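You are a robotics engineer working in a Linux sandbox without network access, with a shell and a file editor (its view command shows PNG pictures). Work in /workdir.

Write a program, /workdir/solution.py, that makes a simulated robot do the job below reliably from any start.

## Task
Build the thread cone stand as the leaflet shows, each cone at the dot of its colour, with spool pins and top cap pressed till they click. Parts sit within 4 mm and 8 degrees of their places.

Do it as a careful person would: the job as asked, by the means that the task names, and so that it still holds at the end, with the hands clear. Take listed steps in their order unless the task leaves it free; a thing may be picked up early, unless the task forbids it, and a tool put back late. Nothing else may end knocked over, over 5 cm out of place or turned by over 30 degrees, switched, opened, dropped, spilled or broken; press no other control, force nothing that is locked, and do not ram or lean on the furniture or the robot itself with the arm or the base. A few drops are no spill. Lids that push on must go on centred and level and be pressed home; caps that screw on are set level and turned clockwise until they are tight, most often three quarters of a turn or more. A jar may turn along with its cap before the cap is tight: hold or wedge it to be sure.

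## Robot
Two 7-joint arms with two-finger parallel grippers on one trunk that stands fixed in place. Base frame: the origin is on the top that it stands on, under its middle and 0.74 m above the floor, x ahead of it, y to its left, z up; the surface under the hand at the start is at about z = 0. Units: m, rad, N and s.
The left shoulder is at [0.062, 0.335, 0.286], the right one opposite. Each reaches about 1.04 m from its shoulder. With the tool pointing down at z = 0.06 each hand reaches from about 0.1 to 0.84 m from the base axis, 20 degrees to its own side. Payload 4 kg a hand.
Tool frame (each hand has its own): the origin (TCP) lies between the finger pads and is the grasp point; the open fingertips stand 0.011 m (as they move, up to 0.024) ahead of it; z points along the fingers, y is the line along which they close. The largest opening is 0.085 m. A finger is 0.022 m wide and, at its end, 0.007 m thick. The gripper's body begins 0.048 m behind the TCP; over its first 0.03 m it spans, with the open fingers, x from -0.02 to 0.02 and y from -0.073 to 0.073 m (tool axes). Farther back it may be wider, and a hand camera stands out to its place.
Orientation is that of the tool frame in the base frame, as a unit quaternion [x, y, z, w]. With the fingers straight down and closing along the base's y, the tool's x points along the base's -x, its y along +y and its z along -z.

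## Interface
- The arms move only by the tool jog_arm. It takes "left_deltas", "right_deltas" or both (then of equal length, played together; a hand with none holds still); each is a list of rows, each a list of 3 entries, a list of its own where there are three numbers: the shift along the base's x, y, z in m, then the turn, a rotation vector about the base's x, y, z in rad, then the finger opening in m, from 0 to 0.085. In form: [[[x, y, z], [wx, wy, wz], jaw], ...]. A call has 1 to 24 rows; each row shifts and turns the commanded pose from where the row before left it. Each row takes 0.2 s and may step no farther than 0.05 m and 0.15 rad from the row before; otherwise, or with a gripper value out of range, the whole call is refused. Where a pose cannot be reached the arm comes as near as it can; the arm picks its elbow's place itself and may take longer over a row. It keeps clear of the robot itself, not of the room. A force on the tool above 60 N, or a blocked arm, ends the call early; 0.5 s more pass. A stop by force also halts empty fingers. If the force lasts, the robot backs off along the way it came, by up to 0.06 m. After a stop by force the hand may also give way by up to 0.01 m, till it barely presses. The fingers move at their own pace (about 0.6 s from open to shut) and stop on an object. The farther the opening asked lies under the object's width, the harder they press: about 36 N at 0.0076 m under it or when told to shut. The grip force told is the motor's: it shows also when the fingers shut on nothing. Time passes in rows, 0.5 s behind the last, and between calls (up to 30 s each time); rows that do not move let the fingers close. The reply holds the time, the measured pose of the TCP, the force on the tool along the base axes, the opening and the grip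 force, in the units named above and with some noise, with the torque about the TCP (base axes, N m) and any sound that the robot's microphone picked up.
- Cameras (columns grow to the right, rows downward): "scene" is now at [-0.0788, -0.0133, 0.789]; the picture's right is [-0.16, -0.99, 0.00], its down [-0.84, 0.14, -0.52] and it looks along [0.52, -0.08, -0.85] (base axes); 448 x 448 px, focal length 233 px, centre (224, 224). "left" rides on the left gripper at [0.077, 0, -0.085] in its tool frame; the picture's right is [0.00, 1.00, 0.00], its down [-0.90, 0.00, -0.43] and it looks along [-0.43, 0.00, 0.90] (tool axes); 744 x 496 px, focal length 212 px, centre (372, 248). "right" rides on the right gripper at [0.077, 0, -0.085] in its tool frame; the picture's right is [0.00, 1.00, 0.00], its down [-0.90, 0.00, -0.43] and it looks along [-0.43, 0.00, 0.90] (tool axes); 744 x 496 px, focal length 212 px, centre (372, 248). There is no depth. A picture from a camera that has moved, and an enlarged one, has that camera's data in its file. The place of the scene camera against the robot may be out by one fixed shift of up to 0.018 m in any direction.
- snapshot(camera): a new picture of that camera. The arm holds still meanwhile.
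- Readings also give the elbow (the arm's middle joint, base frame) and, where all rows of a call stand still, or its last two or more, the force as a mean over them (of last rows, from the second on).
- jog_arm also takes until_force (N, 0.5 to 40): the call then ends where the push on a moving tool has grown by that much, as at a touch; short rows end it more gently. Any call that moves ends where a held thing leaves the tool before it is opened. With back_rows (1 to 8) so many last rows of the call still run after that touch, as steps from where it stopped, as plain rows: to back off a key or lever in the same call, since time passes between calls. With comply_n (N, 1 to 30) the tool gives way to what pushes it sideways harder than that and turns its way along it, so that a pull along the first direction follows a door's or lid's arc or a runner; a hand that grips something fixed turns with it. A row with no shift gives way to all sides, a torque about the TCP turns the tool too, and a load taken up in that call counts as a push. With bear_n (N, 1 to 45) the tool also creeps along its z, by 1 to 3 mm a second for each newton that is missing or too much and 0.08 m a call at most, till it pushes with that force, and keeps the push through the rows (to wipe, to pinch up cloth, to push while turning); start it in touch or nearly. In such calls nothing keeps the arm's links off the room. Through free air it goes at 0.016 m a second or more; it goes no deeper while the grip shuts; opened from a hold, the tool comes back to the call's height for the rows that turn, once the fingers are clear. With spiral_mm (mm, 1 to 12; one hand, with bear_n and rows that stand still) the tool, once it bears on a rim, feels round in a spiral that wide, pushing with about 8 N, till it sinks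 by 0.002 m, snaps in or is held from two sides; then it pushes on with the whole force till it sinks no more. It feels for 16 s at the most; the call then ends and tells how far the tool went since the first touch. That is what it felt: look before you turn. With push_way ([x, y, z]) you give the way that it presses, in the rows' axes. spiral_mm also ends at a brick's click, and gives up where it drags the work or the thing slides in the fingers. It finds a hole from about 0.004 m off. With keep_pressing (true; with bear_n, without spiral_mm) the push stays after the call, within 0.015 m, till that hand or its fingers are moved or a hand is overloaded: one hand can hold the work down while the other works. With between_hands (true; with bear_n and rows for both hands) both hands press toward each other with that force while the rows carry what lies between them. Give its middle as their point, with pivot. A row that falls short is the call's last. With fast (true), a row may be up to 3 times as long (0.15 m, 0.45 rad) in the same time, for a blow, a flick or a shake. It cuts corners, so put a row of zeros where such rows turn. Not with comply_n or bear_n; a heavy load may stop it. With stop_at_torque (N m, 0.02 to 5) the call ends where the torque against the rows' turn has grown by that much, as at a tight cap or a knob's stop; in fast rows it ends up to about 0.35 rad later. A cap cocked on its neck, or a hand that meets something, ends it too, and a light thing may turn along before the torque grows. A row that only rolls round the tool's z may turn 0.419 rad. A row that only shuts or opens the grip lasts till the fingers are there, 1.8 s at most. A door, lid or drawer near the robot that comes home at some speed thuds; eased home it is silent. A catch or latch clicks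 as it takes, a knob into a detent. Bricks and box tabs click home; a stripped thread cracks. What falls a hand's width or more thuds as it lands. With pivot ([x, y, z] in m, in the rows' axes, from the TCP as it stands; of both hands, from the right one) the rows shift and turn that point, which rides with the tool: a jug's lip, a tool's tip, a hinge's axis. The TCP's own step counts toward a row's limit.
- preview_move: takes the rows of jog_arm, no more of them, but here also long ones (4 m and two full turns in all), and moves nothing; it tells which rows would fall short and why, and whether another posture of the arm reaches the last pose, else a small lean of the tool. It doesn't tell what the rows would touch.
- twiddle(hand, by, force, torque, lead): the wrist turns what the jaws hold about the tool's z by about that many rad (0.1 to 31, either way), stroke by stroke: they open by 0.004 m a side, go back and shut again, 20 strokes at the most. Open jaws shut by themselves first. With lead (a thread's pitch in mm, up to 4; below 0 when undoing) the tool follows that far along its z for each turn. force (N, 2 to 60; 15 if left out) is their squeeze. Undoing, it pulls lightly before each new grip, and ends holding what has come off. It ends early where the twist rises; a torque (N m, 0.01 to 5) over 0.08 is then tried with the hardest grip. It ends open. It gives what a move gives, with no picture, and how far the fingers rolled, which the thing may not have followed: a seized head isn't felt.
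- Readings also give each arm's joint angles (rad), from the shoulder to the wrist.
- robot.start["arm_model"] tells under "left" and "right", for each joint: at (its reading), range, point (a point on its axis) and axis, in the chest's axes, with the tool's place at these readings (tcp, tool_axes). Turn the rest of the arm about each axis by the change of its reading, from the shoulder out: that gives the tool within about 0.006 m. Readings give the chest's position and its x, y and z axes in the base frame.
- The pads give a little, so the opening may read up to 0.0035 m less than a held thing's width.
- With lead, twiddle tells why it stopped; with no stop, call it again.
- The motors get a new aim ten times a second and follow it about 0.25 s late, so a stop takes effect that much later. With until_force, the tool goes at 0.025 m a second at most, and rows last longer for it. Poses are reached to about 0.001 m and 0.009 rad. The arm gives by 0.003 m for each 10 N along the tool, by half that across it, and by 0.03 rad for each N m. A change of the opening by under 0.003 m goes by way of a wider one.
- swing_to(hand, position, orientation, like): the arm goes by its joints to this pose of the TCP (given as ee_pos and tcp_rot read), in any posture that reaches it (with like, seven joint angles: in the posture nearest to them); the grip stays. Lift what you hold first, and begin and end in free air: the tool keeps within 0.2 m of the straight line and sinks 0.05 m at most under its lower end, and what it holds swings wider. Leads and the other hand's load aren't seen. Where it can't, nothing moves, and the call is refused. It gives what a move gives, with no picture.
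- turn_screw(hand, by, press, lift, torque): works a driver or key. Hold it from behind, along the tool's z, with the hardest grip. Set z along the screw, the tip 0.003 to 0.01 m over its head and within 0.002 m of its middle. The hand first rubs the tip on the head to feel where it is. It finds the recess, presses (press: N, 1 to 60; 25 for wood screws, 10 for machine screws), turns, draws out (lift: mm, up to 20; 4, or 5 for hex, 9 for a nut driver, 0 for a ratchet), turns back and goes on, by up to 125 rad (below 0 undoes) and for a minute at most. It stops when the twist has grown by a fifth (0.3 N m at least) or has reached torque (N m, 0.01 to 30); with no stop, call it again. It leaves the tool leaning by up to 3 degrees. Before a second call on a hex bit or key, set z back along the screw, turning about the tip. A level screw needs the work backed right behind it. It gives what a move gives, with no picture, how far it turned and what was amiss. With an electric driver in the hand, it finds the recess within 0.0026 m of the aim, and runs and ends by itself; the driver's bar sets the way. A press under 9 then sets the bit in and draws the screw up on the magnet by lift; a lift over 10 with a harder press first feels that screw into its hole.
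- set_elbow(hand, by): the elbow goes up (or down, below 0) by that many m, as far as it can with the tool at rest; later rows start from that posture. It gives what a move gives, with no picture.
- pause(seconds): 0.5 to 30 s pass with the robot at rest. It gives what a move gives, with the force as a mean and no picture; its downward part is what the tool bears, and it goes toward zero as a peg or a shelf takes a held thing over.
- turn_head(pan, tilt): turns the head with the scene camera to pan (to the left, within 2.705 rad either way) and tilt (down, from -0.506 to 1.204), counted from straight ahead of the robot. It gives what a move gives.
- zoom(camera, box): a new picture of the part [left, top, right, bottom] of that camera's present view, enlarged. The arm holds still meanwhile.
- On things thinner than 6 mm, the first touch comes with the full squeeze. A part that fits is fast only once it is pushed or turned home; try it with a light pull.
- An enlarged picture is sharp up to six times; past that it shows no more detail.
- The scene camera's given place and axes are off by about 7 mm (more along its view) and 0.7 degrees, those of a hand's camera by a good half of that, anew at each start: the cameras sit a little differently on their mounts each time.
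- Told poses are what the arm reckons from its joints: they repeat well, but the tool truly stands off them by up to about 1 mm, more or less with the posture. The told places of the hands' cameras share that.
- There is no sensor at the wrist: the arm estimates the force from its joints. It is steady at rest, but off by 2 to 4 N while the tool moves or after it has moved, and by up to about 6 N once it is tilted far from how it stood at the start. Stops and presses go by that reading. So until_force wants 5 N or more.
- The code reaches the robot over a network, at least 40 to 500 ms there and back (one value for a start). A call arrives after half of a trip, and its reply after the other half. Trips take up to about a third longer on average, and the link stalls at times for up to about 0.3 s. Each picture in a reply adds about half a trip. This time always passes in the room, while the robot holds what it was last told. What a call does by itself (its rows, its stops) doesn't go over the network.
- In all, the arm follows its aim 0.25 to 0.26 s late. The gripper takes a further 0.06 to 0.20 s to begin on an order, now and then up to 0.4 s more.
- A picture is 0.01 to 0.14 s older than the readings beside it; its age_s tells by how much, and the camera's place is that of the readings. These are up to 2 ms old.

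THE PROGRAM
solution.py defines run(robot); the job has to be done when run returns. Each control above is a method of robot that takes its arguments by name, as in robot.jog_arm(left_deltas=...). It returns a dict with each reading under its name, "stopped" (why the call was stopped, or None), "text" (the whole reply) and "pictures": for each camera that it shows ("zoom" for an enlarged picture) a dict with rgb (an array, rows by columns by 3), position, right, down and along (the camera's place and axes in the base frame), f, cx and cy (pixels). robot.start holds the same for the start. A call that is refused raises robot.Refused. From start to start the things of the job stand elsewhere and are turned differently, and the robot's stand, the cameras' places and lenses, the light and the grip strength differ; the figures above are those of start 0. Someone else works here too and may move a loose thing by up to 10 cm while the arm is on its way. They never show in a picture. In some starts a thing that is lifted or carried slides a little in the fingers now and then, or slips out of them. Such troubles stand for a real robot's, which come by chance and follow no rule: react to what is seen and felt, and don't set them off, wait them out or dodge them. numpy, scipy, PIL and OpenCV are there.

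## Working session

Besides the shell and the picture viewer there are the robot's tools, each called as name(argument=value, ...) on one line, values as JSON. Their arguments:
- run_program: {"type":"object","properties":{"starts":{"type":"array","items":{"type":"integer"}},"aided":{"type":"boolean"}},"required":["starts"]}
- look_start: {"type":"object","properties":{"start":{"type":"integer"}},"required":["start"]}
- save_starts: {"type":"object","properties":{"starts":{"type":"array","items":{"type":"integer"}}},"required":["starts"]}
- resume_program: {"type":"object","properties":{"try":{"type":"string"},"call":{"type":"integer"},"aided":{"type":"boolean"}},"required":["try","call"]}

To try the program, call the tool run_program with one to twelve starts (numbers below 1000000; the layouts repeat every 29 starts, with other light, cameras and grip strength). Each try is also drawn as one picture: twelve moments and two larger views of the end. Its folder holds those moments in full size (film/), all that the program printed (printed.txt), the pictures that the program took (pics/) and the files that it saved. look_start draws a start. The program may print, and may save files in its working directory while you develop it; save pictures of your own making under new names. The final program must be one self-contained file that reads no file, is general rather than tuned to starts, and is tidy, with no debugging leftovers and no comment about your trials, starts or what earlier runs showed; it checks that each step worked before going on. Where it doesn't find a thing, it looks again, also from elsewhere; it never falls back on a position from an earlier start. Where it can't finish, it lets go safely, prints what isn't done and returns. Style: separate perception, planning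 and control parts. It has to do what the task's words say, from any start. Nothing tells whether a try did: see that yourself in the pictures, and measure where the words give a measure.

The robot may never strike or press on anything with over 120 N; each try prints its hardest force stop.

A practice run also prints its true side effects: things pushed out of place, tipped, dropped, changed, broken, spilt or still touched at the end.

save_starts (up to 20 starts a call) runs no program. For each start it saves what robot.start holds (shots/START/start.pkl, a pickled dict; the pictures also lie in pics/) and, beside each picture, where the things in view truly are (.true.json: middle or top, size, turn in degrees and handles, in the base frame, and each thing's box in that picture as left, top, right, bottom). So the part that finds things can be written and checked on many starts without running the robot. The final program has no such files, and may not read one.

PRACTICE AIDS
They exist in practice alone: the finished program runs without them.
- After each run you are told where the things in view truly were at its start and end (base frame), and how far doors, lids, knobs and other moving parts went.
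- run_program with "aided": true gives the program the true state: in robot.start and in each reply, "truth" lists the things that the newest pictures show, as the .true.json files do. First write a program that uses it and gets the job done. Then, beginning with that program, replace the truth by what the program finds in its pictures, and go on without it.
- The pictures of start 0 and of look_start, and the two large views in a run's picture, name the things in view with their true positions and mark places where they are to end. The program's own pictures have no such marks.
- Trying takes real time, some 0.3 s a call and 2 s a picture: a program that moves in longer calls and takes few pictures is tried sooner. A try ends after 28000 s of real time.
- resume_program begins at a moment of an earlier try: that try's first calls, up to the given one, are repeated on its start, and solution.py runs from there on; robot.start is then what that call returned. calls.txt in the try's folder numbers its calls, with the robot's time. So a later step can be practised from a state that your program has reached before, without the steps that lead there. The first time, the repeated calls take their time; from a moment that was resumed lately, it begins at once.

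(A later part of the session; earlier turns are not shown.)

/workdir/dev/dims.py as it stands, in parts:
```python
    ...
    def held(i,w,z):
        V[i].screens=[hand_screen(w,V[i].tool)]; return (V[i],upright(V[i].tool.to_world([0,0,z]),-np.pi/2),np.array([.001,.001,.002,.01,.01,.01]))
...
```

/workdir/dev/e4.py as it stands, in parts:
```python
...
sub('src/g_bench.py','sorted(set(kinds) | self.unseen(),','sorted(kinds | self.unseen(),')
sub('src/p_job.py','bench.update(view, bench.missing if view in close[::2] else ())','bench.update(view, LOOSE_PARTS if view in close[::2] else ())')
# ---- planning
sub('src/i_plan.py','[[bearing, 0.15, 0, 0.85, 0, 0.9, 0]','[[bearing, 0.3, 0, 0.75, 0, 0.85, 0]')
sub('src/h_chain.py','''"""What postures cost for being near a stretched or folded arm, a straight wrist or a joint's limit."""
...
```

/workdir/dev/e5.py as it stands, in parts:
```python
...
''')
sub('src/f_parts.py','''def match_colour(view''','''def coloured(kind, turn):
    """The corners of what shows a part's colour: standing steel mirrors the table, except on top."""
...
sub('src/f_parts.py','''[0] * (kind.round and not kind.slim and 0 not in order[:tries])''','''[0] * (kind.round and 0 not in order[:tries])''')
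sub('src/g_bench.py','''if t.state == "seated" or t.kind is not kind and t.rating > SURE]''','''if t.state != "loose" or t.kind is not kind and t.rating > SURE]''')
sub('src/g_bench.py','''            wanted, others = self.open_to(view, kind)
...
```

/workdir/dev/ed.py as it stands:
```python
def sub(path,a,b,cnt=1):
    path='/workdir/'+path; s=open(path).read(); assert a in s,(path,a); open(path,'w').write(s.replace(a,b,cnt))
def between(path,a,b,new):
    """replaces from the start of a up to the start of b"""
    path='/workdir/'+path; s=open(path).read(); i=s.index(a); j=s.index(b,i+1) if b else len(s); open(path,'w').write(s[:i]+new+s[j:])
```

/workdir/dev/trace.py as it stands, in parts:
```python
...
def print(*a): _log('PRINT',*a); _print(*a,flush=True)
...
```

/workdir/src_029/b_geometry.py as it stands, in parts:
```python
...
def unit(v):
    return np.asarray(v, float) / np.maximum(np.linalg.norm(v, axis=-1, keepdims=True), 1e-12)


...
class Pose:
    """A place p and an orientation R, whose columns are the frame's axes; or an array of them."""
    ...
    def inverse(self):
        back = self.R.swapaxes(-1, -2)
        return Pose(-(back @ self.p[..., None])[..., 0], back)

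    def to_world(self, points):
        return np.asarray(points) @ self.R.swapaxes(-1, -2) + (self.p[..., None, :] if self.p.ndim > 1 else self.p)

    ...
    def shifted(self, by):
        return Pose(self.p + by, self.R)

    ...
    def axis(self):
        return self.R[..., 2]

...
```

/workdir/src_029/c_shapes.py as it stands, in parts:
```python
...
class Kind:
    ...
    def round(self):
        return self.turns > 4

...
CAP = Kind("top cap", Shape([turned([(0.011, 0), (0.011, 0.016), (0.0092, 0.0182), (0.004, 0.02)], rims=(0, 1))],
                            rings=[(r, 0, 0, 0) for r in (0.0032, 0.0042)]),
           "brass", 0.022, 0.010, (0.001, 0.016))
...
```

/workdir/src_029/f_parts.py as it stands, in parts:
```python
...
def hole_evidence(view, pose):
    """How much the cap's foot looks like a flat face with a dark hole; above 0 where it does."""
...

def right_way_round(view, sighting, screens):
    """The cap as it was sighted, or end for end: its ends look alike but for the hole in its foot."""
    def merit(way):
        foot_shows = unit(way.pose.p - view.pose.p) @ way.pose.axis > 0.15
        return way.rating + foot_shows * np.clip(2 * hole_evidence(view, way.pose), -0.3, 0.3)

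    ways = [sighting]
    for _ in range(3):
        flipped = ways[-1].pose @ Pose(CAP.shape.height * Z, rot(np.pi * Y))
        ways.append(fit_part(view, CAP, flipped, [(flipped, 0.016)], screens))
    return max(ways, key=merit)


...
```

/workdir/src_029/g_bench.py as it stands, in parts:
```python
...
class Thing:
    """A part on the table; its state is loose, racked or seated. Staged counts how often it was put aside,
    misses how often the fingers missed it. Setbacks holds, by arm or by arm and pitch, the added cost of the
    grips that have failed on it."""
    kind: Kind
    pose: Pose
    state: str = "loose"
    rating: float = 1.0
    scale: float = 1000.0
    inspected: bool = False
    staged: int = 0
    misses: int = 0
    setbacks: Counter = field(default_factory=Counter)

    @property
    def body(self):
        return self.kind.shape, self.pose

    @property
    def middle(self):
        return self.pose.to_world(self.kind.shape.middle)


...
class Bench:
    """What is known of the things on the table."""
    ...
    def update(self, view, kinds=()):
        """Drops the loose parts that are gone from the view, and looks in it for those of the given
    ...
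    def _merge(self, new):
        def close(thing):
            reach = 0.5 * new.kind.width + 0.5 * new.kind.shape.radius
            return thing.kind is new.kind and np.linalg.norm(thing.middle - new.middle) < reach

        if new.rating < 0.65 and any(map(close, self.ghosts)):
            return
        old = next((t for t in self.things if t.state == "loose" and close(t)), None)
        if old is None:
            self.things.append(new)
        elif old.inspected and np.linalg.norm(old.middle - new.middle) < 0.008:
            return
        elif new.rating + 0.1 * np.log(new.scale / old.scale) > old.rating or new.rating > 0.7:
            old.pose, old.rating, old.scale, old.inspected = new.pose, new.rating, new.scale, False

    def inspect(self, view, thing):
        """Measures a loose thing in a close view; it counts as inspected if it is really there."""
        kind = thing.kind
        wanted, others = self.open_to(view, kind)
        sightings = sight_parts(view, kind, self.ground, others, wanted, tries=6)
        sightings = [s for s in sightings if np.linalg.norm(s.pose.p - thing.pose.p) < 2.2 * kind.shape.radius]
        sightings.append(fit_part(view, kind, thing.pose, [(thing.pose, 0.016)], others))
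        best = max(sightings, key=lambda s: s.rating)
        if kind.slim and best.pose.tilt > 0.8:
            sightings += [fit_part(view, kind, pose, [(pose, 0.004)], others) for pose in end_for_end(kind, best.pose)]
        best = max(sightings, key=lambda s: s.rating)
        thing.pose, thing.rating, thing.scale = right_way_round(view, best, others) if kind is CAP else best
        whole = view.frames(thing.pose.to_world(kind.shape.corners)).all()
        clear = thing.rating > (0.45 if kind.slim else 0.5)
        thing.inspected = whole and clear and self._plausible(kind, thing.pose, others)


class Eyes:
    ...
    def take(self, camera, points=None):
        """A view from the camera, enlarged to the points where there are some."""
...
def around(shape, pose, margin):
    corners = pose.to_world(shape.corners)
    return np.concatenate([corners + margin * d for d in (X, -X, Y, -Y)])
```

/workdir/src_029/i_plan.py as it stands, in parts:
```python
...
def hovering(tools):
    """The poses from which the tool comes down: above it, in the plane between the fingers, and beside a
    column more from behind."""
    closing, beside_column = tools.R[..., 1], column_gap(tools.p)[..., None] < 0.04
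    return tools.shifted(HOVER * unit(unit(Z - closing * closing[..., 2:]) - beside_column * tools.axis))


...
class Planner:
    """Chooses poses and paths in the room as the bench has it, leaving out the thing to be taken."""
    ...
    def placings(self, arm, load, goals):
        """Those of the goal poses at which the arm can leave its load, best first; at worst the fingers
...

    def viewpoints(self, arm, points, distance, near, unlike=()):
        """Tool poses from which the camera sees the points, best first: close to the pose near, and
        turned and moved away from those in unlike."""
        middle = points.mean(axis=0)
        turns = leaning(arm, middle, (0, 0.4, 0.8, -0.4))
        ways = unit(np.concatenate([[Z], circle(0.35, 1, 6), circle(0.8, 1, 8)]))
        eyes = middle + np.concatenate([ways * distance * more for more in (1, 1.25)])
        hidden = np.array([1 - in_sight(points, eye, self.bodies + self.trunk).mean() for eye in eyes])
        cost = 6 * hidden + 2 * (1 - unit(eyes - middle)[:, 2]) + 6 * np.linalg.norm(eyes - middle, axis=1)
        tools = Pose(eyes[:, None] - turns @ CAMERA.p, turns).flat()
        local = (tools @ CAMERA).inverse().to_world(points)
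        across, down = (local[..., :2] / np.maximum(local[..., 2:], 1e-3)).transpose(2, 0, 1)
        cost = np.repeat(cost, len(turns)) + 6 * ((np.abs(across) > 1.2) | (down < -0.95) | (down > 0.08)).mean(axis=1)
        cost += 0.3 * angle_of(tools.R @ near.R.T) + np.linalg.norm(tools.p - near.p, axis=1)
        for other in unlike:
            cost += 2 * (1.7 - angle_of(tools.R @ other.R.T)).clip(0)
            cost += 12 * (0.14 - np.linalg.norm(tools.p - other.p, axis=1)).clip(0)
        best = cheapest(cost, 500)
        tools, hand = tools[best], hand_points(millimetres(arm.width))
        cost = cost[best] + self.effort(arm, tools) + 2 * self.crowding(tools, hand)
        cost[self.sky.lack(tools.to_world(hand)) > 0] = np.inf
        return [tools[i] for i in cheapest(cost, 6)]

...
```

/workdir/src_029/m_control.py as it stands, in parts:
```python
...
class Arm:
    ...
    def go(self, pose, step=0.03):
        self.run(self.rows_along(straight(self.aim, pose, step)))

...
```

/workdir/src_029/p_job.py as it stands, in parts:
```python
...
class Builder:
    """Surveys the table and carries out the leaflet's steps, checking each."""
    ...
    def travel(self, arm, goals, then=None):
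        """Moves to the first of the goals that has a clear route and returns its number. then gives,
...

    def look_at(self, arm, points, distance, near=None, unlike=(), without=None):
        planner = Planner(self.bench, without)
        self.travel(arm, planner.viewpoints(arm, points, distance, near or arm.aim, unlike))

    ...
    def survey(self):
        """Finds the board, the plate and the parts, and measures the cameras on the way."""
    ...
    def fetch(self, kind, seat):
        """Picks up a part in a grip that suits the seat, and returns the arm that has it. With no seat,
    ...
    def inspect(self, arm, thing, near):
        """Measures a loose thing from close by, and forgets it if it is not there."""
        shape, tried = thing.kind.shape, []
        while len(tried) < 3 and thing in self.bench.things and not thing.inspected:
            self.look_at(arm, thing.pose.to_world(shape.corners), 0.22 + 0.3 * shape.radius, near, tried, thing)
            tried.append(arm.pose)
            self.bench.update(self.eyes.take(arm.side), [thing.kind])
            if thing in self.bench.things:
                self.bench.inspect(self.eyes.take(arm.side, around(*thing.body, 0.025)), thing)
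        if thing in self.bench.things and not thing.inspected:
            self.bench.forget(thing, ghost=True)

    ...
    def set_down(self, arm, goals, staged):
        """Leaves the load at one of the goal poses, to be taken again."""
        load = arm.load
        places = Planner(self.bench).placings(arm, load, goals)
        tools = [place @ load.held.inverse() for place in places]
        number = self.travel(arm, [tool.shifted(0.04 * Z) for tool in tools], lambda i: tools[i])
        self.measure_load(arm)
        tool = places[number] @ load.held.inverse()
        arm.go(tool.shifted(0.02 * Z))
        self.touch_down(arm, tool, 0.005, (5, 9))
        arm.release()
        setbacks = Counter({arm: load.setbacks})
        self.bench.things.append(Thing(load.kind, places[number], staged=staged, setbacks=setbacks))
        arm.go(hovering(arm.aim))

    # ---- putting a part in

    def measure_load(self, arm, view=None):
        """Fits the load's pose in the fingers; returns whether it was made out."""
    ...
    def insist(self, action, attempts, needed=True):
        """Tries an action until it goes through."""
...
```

View /workdir/m1.png

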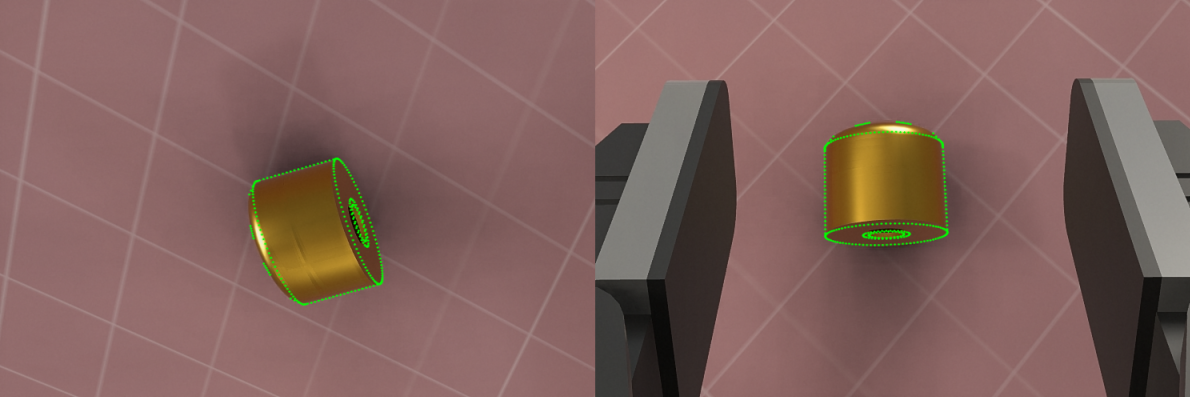

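```bash
cd /workdir/dev; python3 - <<'E'
from ed import *
between('src/f_parts.py','def right_way_round','    ways = [sighting]','''END_ON = 0.35


def facing(view, pose):
    """How squarely a part's foot faces the camera, from 1 to -1."""
    return unit(pose.p - view.pose.p) @ pose.axis


def right_way_round(view, sighting, screens, expected_axis):
    """The cap as it was sighted, or end for end: its ends look alike but for the hole in its foot."""
    def merit(way):
        shows = facing(view, way.pose)
        hole = np.clip(2 * hole_evidence(view, way.pose), -0.3 * (shows > END_ON), 0.3 * (shows > 0.15))
        return way.rating + hole + 0.08 * way.pose.axis @ expected_axis

''')
sub('src/g_bench.py','''        thing.pose, thing.rating, thing.scale = right_way_round(view, best, others) if kind is CAP else best
''','''        if kind is CAP:
            best = right_way_round(view, best, others, thing.laid_axis)
        thing.pose, thing.rating, thing.scale = best
''')
sub('src/g_bench.py','    misses: int = 0\n','    laid_axis: tuple = (0, 0, 0)\n    misses: int = 0\n')
between('src/g_bench.py','    """A part on the table;','    kind: Kind\n    pose: Pose\n    state','''    """A part on the table; its state is loose, racked or seated. Staged counts how often it was put aside, and
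    laid_axis is its axis as it was left; misses counts how often the fingers missed it. Setbacks holds, by arm
    or by arm and pitch, the added cost of the grips that have failed on it."""
''')
sub('src/g_bench.py','np.log(new.scale / old.scale)','np.log(new.scale / max(old.scale, 1))')
between('src/p_job.py','        setbacks = Counter({arm: load.setbacks})','        arm.go(hovering(arm.aim))\n\n    # ---- putting','''        self.bench.things.append(Thing(load.kind, places[number], staged=staged, laid_axis=tuple(places[number].axis),
                                       setbacks=Counter({arm: load.setbacks})))
''')
sub('src/i_plan.py','''    def viewpoints(self, arm, points, distance, near, unlike=()):
        """Tool poses from which the camera sees the points, best first: close to the pose near, and
        turned and moved away from those in unlike."""''','''    def viewpoints(self, arm, points, distance, near, unlike=(), along=None):
        """Tool poses from which the camera sees the points, best first: close to the pose near, turned and
        moved away from those in unlike, and looking partly along the given axis."""''')
sub('src/i_plan.py','''6 * np.linalg.norm(eyes - middle, axis=1)
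''','''6 * np.linalg.norm(eyes - middle, axis=1)
        if along is not None:
            cost += 8 * (0.55 - np.abs(unit(eyes - middle) @ along)).clip(0)
''')
sub('src/p_job.py','''near=None, unlike=(), without=None):
        planner = Planner(self.bench, without)
        self.travel(arm, planner.viewpoints(arm, points, distance, near or arm.aim, unlike))''','''near=None, unlike=(), without=None, along=None):
        planner = Planner(self.bench, without)
        self.travel(arm, planner.viewpoints(arm, points, distance, near or arm.aim, unlike, along))''')
between('src/p_job.py','        """Measures a loose thing from close by','        if thing in self.bench.things and not thing.inspected:','''        """Measures a loose thing from close by, and forgets it if it is not there. The cap's ends are told
        apart only in a view toward one of them."""
        shape, tried, is_cap = thing.kind.shape, [], thing.kind is CAP
        while len(tried) < 3 and thing in self.bench.things and not thing.inspected:
            self.look_at(arm, thing.pose.to_world(shape.corners), 0.22 + 0.3 * shape.radius, near, tried, thing,
                         along=thing.pose.axis if is_cap else None)
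            tried.append(arm.pose)
            self.bench.update(self.eyes.take(arm.side), [thing.kind])
            if thing in self.bench.things:
                view = self.eyes.take(arm.side, around(*thing.body, 0.025))
                self.bench.inspect(view, thing)
                if is_cap and len(tried) < 2 and abs(facing(view, thing.pose)) < END_ON:
                    thing.inspected = False
''')
E
cd ..; awk 'length>120 {print FILENAME": "FNR}' src/*.py; sed -n '/^END_ON/,/^def sight_parts/p' src/f_parts.py
grep -l "inspected.*top cap.* T\(8\|9\|17\|18\)" runs/0*/log.txt | tr '\n' ' '
cat > dev/cap_only.py <<'E'

_inspect = Bench.inspect
def _logged(self, view, thing):
    _inspect(self, view, thing)
    if thing.kind is CAP:
        print("cap", thing.middle.round(3), thing.pose.axis.round(2), round(thing.rating, 2), "facing", round(facing(view, thing.pose), 2), "hole", round(hole_evidence(view, thing.pose), 2), thing.inspected)
Bench.inspect = _logged

def run(robot):
    b = Builder(robot)
    b.survey()
    seat = b.bench.plate @ Pose([0, 0, 0.2215])
    arm = b.insist(lambda: b.fetch(CAP, seat), 2)
    goal = Planner(b.bench).placings(arm, arm.load, seat @ CAP.symmetries)[0]
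    b.travel(arm, [(goal @ arm.load.held.inverse()).shifted(0.03 * Z)])
    print("made out", b.measure_load(arm))
E
WATCH=420 ./dev/build.sh dev/cap_only.py
```

```text
END_ON = 0.35


def facing(view, pose):
    """How squarely a part's foot faces the camera, from 1 to -1."""
    return unit(pose.p - view.pose.p) @ pose.axis


def right_way_round(view, sighting, screens, expected_axis):
    """The cap as it was sighted, or end for end: its ends look alike but for the hole in its foot."""
    def merit(way):
        shows = facing(view, way.pose)
        hole = np.clip(2 * hole_evidence(view, way.pose), -0.3 * (shows > END_ON), 0.3 * (shows > 0.15))
        return way.rating + hole + 0.08 * way.pose.axis @ expected_axis

    ways = [sighting]
    for _ in range(3):
        flipped = ways[-1].pose @ Pose(CAP.shape.height * Z, rot(np.pi * Y))
        ways.append(fit_part(view, CAP, flipped, [(flipped, 0.016)], screens))
    return max(ways, key=merit)


def sight_parts(view, kind, ground, screens, wanted, tries=3):
runs/017_start0/log.txt runs/021_start0/log.txt runs/024_start0/log.txt runs/024_start37/log.txt runs/024_start8/log.txt 
```

run_program(starts=[327,0,37,8], aided=true)

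```text
start 327: the program ran to its end; ended at 192 s after 121 calls; force stops 0; side effects: cones cap is still touched; picture: runs/030_start327/film.png
truly, at the start (base frame, m): cone holder middle [0.244, 0.164, 0.023], turned 30.0 degrees; yellow thread cone middle [0.463, -0.309, 0.062], turned -117.0 degrees; cone holder middle [0.318, 0.251, 0.017], turned -85.0 degrees; red thread cone middle [0.358, -0.566, 0.056], turned 27.0 degrees; green thread cone middle [0.412, 0.191, 0.062], turned 22.0 degrees; cone holder middle [0.111, -0.169, 0.017], turned -26.0 degrees; blue thread cone middle [0.466, 0.085, 0.062], turned -90.0 degrees; lower mast middle [0.451, -0.095, 0.059], turned -90.0 degrees; mast joiner middle [0.206, 0.1, 0.03], turned -148.0 degrees; upper mast middle [0.451, -0.145, 0.058], turned -90.0 degrees; thread guide bar middle [0.216, -0.12, 0.011], turned -88.0 degrees; spool pin middle [0.451, 0.005, 0.051], turned -90.0 degrees; spool pin middle [0.451, -0.045, 0.051], turned -90.0 degrees; spool pin middle [0.451, -0.195, 0.051], turned -90.0 degrees; spool pin middle [0.451, -0.245, 0.051], turned -90.0 degrees; top cap middle [0.13, -0.335, 0.01], turned 177.0 degrees
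truly, at the end (base frame, m): cone holder middle [0.244, 0.164, 0.023], turned 30.0 degrees; yellow thread cone middle [0.463, -0.309, 0.062], turned -117.0 degrees; cone holder middle [0.318, 0.251, 0.017], turned -85.0 degrees; red thread cone middle [0.358, -0.566, 0.056], turned 27.0 degrees; cone holder middle [0.113, -0.465, 0.017], turned 15.0 degrees; green thread cone middle [0.412, 0.191, 0.062], turned 22.0 degrees; cone holder middle [0.111, -0.169, 0.017], turned -26.0 degrees; blue thread cone middle [0.466, 0.085, 0.062], turned -90.0 degrees; lower mast middle [0.451, -0.095, 0.059], turned -90.0 degrees; mast joiner middle [0.206, 0.1, 0.03], turned -148.0 degrees; upper mast middle [0.451, -0.145, 0.058], turned -90.0 degrees; thread guide bar middle [0.216, -0.12, 0.011], turned -88.0 degrees; top cap middle [0.33, -0.121, 0.268], turned -123.0 degrees; cone stand base middle [0.327, -0.12, 0.028], turned -90.0 degrees; pink project board middle [0.356, -0.12, 0.013], turned -90.0 degrees; cone stand leaflet middle [0.654, -0.12, 0.133], turned -90.0 degrees
cap [ 0.13  -0.335  0.01 ] [-0.01  0.01 -1.  ] 0.75 facing 0.79 hole 0.36 True
cap [0.446 0.314 0.01 ] [-0. -0.  1.] 0.73 facing -0.78 hole -0.27 True
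cap [0.45  0.315 0.011] [ 1.    0.02 -0.  ] 0.57 facing -0.36 hole -0.58 True
made out True

start 0: the program ran to its end; ended at 217 s after 136 calls; force stops 0; side effects: cones cap is still touched; picture: runs/030_start0/film.png
truly, at the start (base frame, m): cone holder middle [0.255, 0.198, 0.023], turned -165.0 degrees; yellow thread cone middle [0.435, -0.304, 0.062], turned 163.0 degrees; cone holder middle [0.284, 0.117, 0.023], turned 88.0 degrees; red thread cone middle [0.396, -0.418, 0.062], turned -90.0 degrees; cone holder middle [0.378, -0.53, 0.017], turned -156.0 degrees; green thread cone middle [0.414, 0.259, 0.056], turned -50.0 degrees; cone holder middle [0.218, -0.38, 0.023], turned -178.0 degrees; blue thread cone middle [0.43, 0.066, 0.062], turned -82.0 degrees; lower mast middle [0.451, -0.095, 0.059], turned -90.0 degrees; mast joiner middle [0.493, 0.217, 0.03], turned -80.0 degrees; upper mast middle [0.451, -0.145, 0.058], turned -90.0 degrees; thread guide bar middle [0.194, -0.06, 0.011], turned -75.0 degrees; spool pin middle [0.451, 0.005, 0.051], turned -90.0 degrees; spool pin middle [0.451, -0.045, 0.051], turned -90.0 degrees; spool pin middle [0.451, -0.195, 0.051], turned -90.0 degrees; spool pin middle [0.451, -0.245, 0.051], turned -90.0 degrees
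truly, at the end (base frame, m): cone holder middle [0.255, 0.198, 0.023], turned -165.0 degrees; yellow thread cone middle [0.435, -0.304, 0.062], turned 163.0 degrees; cone holder middle [0.284, 0.117, 0.023], turned 88.0 degrees; red thread cone middle [0.396, -0.418, 0.062], turned -90.0 degrees; cone holder middle [0.378, -0.53, 0.017], turned -156.0 degrees; green thread cone middle [0.414, 0.259, 0.056], turned -50.0 degrees; blue thread cone middle [0.43, 0.066, 0.062], turned -82.0 degrees; lower mast middle [0.451, -0.095, 0.059], turned -90.0 degrees; mast joiner middle [0.493, 0.217, 0.03], turned -80.0 degrees; upper mast middle [0.451, -0.145, 0.058], turned -90.0 degrees; thread guide bar middle [0.194, -0.06, 0.011], turned -75.0 degrees; spool pin middle [0.451, 0.005, 0.051], turned -90.0 degrees; spool pin middle [0.451, -0.045, 0.051], turned -90.0 degrees; spool pin middle [0.451, -0.195, 0.051], turned -90.0 degrees; spool pin middle [0.451, -0.245, 0.051], turned -90.0 degrees; top cap middle [0.332, -0.12, 0.267], turned 54.0 degrees
cap [ 0.148 -0.371  0.011] [-1.   -0.   -0.09] 0.75 facing 0.49 hole 0.73 True
cap [0.37  0.15  0.017] [ 0.7  -0.71  0.  ] 0.72 facing 0.58 hole 0.49 True
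cap [0.37  0.151 0.017] [ 0.37 -0.93  0.  ] 0.72 facing 0.53 hole 0.43 True
cap [0.37  0.151 0.017] [ 0.37 -0.93  0.  ] 0.71 facing 0.53 hole 0.51 True
made out True

start 37: the program ran to its end; ended at 200 s after 98 calls; force stops 0; side effects: cones cap is still touched; picture: runs/030_start37/film.png
truly, at the start (base frame, m): cone holder middle [0.244, 0.164, 0.023], turned 30.0 degrees; yellow thread cone middle [0.463, -0.309, 0.062], turned -117.0 degrees; cone holder middle [0.318, 0.251, 0.017], turned -85.0 degrees; red thread cone middle [0.358, -0.566, 0.056], turned 27.0 degrees; green thread cone middle [0.412, 0.191, 0.062], turned 22.0 degrees; cone holder middle [0.111, -0.169, 0.017], turned -26.0 degrees; blue thread cone middle [0.466, 0.085, 0.062], turned -90.0 degrees; lower mast middle [0.451, -0.095, 0.059], turned -90.0 degrees; mast joiner middle [0.206, 0.1, 0.03], turned -148.0 degrees; upper mast middle [0.451, -0.145, 0.058], turned -90.0 degrees; thread guide bar middle [0.216, -0.12, 0.011], turned -88.0 degrees; spool pin middle [0.451, 0.005, 0.051], turned -90.0 degrees; spool pin middle [0.451, -0.045, 0.051], turned -90.0 degrees; spool pin middle [0.451, -0.195, 0.051], turned -90.0 degrees; spool pin middle [0.451, -0.245, 0.051], turned -90.0 degrees; cone stand base middle [0.327, -0.12, 0.028], turned -90.0 degrees
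truly, at the end (base frame, m): cone holder middle [0.244, 0.164, 0.023], turned 30.0 degrees; yellow thread cone middle [0.463, -0.309, 0.062], turned -117.0 degrees; cone holder middle [0.318, 0.251, 0.017], turned -85.0 degrees; red thread cone middle [0.358, -0.566, 0.056], turned 27.0 degrees; cone holder middle [0.113, -0.465, 0.017], turned 15.0 degrees; green thread cone middle [0.412, 0.191, 0.062], turned 22.0 degrees; cone holder middle [0.111, -0.169, 0.017], turned -26.0 degrees; blue thread cone middle [0.466, 0.085, 0.062], turned -90.0 degrees; lower mast middle [0.451, -0.095, 0.059], turned -90.0 degrees; mast joiner middle [0.206, 0.1, 0.03], turned -148.0 degrees; upper mast middle [0.451, -0.145, 0.058], turned -90.0 degrees; thread guide bar middle [0.216, -0.12, 0.011], turned -88.0 degrees; spool pin middle [0.451, 0.005, 0.051], turned -90.0 degrees; spool pin middle [0.451, -0.045, 0.051], turned -90.0 degrees; spool pin middle [0.451, -0.195, 0.051], turned -90.0 degrees; spool pin middle [0.451, -0.245, 0.051], turned -90.0 degrees
cap [ 0.129 -0.335  0.01 ] [-0.02 -0.   -1.  ] 0.71 facing 0.78 hole 0.46 True
cap [0.49  0.292 0.011] [-0.34  0.94 -0.  ] 0.74 facing -0.61 hole -0.8 True
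made out True

start 8: the program ran to its end; ended at 196 s after 117 calls; force stops 0; side effects: cones cap is still touched; picture: runs/030_start8/film.png
truly, at the start (base frame, m): cone holder middle [0.244, 0.164, 0.023], turned 30.0 degrees; yellow thread cone middle [0.463, -0.309, 0.062], turned -117.0 degrees; cone holder middle [0.318, 0.251, 0.017], turned -85.0 degrees; red thread cone middle [0.358, -0.567, 0.056], turned 27.0 degrees; green thread cone middle [0.412, 0.191, 0.062], turned 22.0 degrees; cone holder middle [0.111, -0.17, 0.017], turned -26.0 degrees; blue thread cone middle [0.466, 0.085, 0.062], turned -90.0 degrees; lower mast middle [0.451, -0.095, 0.059], turned -90.0 degrees; mast joiner middle [0.206, 0.1, 0.03], turned -148.0 degrees; upper mast middle [0.451, -0.145, 0.058], turned -90.0 degrees; thread guide bar middle [0.216, -0.12, 0.011], turned -88.0 degrees; spool pin middle [0.451, 0.005, 0.051], turned -90.0 degrees; spool pin middle [0.451, -0.045, 0.051], turned -90.0 degrees; spool pin middle [0.451, -0.195, 0.051], turned -90.0 degrees; spool pin middle [0.451, -0.245, 0.051], turned -90.0 degrees; cone stand leaflet middle [0.654, -0.12, 0.133], turned -90.0 degrees
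truly, at the end (base frame, m): cone holder middle [0.244, 0.164, 0.023], turned 30.0 degrees; yellow thread cone middle [0.463, -0.309, 0.062], turned -117.0 degrees; cone holder middle [0.318, 0.251, 0.017], turned -85.0 degrees; red thread cone middle [0.358, -0.567, 0.056], turned 27.0 degrees; green thread cone middle [0.412, 0.191, 0.062], turned 22.0 degrees; cone holder middle [0.111, -0.17, 0.017], turned -26.0 degrees; blue thread cone middle [0.466, 0.085, 0.062], turned -90.0 degrees; lower mast middle [0.451, -0.095, 0.059], turned -90.0 degrees; mast joiner middle [0.206, 0.1, 0.03], turned -148.0 degrees; upper mast middle [0.451, -0.145, 0.058], turned -90.0 degrees; thread guide bar middle [0.216, -0.12, 0.011], turned -88.0 degrees; spool pin middle [0.451, 0.005, 0.051], turned -90.0 degrees; spool pin middle [0.451, -0.195, 0.051], turned -90.0 degrees; top cap middle [0.332, -0.121, 0.268], turned -165.0 degrees; cone stand base middle [0.327, -0.12, 0.028], turned -90.0 degrees; pink project board middle [0.356, -0.12, 0.013], turned -90.0 degrees
cap [ 0.131 -0.334  0.01 ] [-0.01  0.01 -1.  ] 0.76 facing 0.79 hole 0.27 True
cap [0.426 0.337 0.01 ] [-0.  0.  1.] 0.69 facing -0.79 hole -0.32 True
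cap [0.431 0.337 0.011] [ 1. -0.  0.] 0.58 facing -0.35 hole -0.42 True
cap [0.428 0.336 0.01 ] [-0. -0.  1.] 0.57 facing -0.94 hole -0.48 True
made out True
```

```bash
cd /workdir; cp solution_029.py solution.py; cmp solution.py runs/029_start300/solution.py && echo "restored: identical to the 9/10 run"; python3 - <<'E'
import glob,os,cv2,numpy as np
ims=[]
for s in (327,0,37,8):
    fs=sorted(glob.glob(f'runs/030_start{s}/pics/*zoom.png'),key=lambda f:int(os.path.basename(f).split('_')[0]))
    for f in fs[-4:]:
        im=cv2.imread(f); cv2.putText(im,f"{s}:{os.path.basename(f)[:3]}",(5,30),0,1,(0,255,255),2); ims.append(cv2.resize(im,None,fx=.45,fy=.45,interpolation=cv2.INTER_AREA))
cv2.imwrite('m1.png',np.vstack([np.hstack(ims[i:i+4]) for i in (0,4,8,12)]))
E
```

```text
restored: identical to the 9/10 run
```

View /workdir/m1.png

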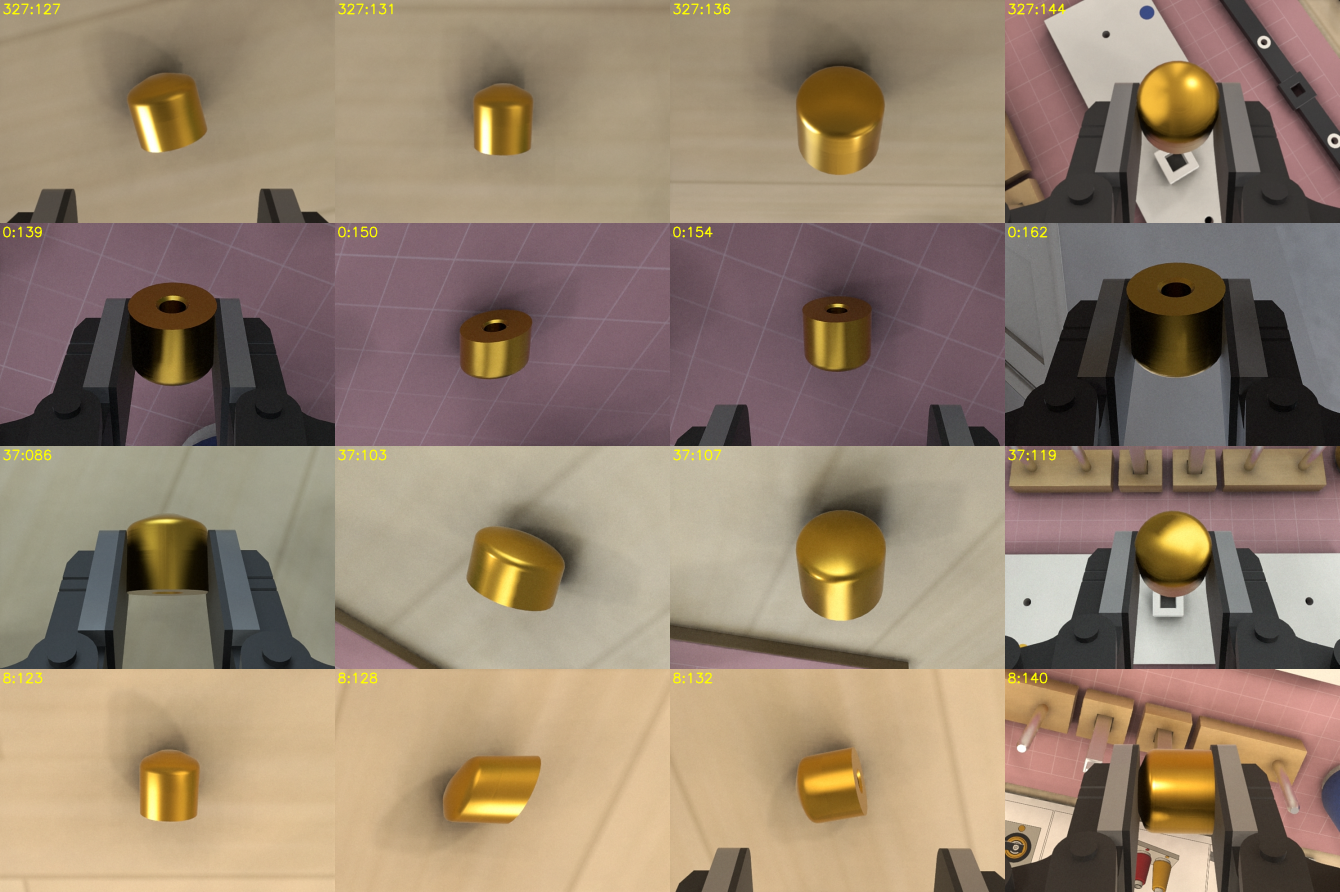

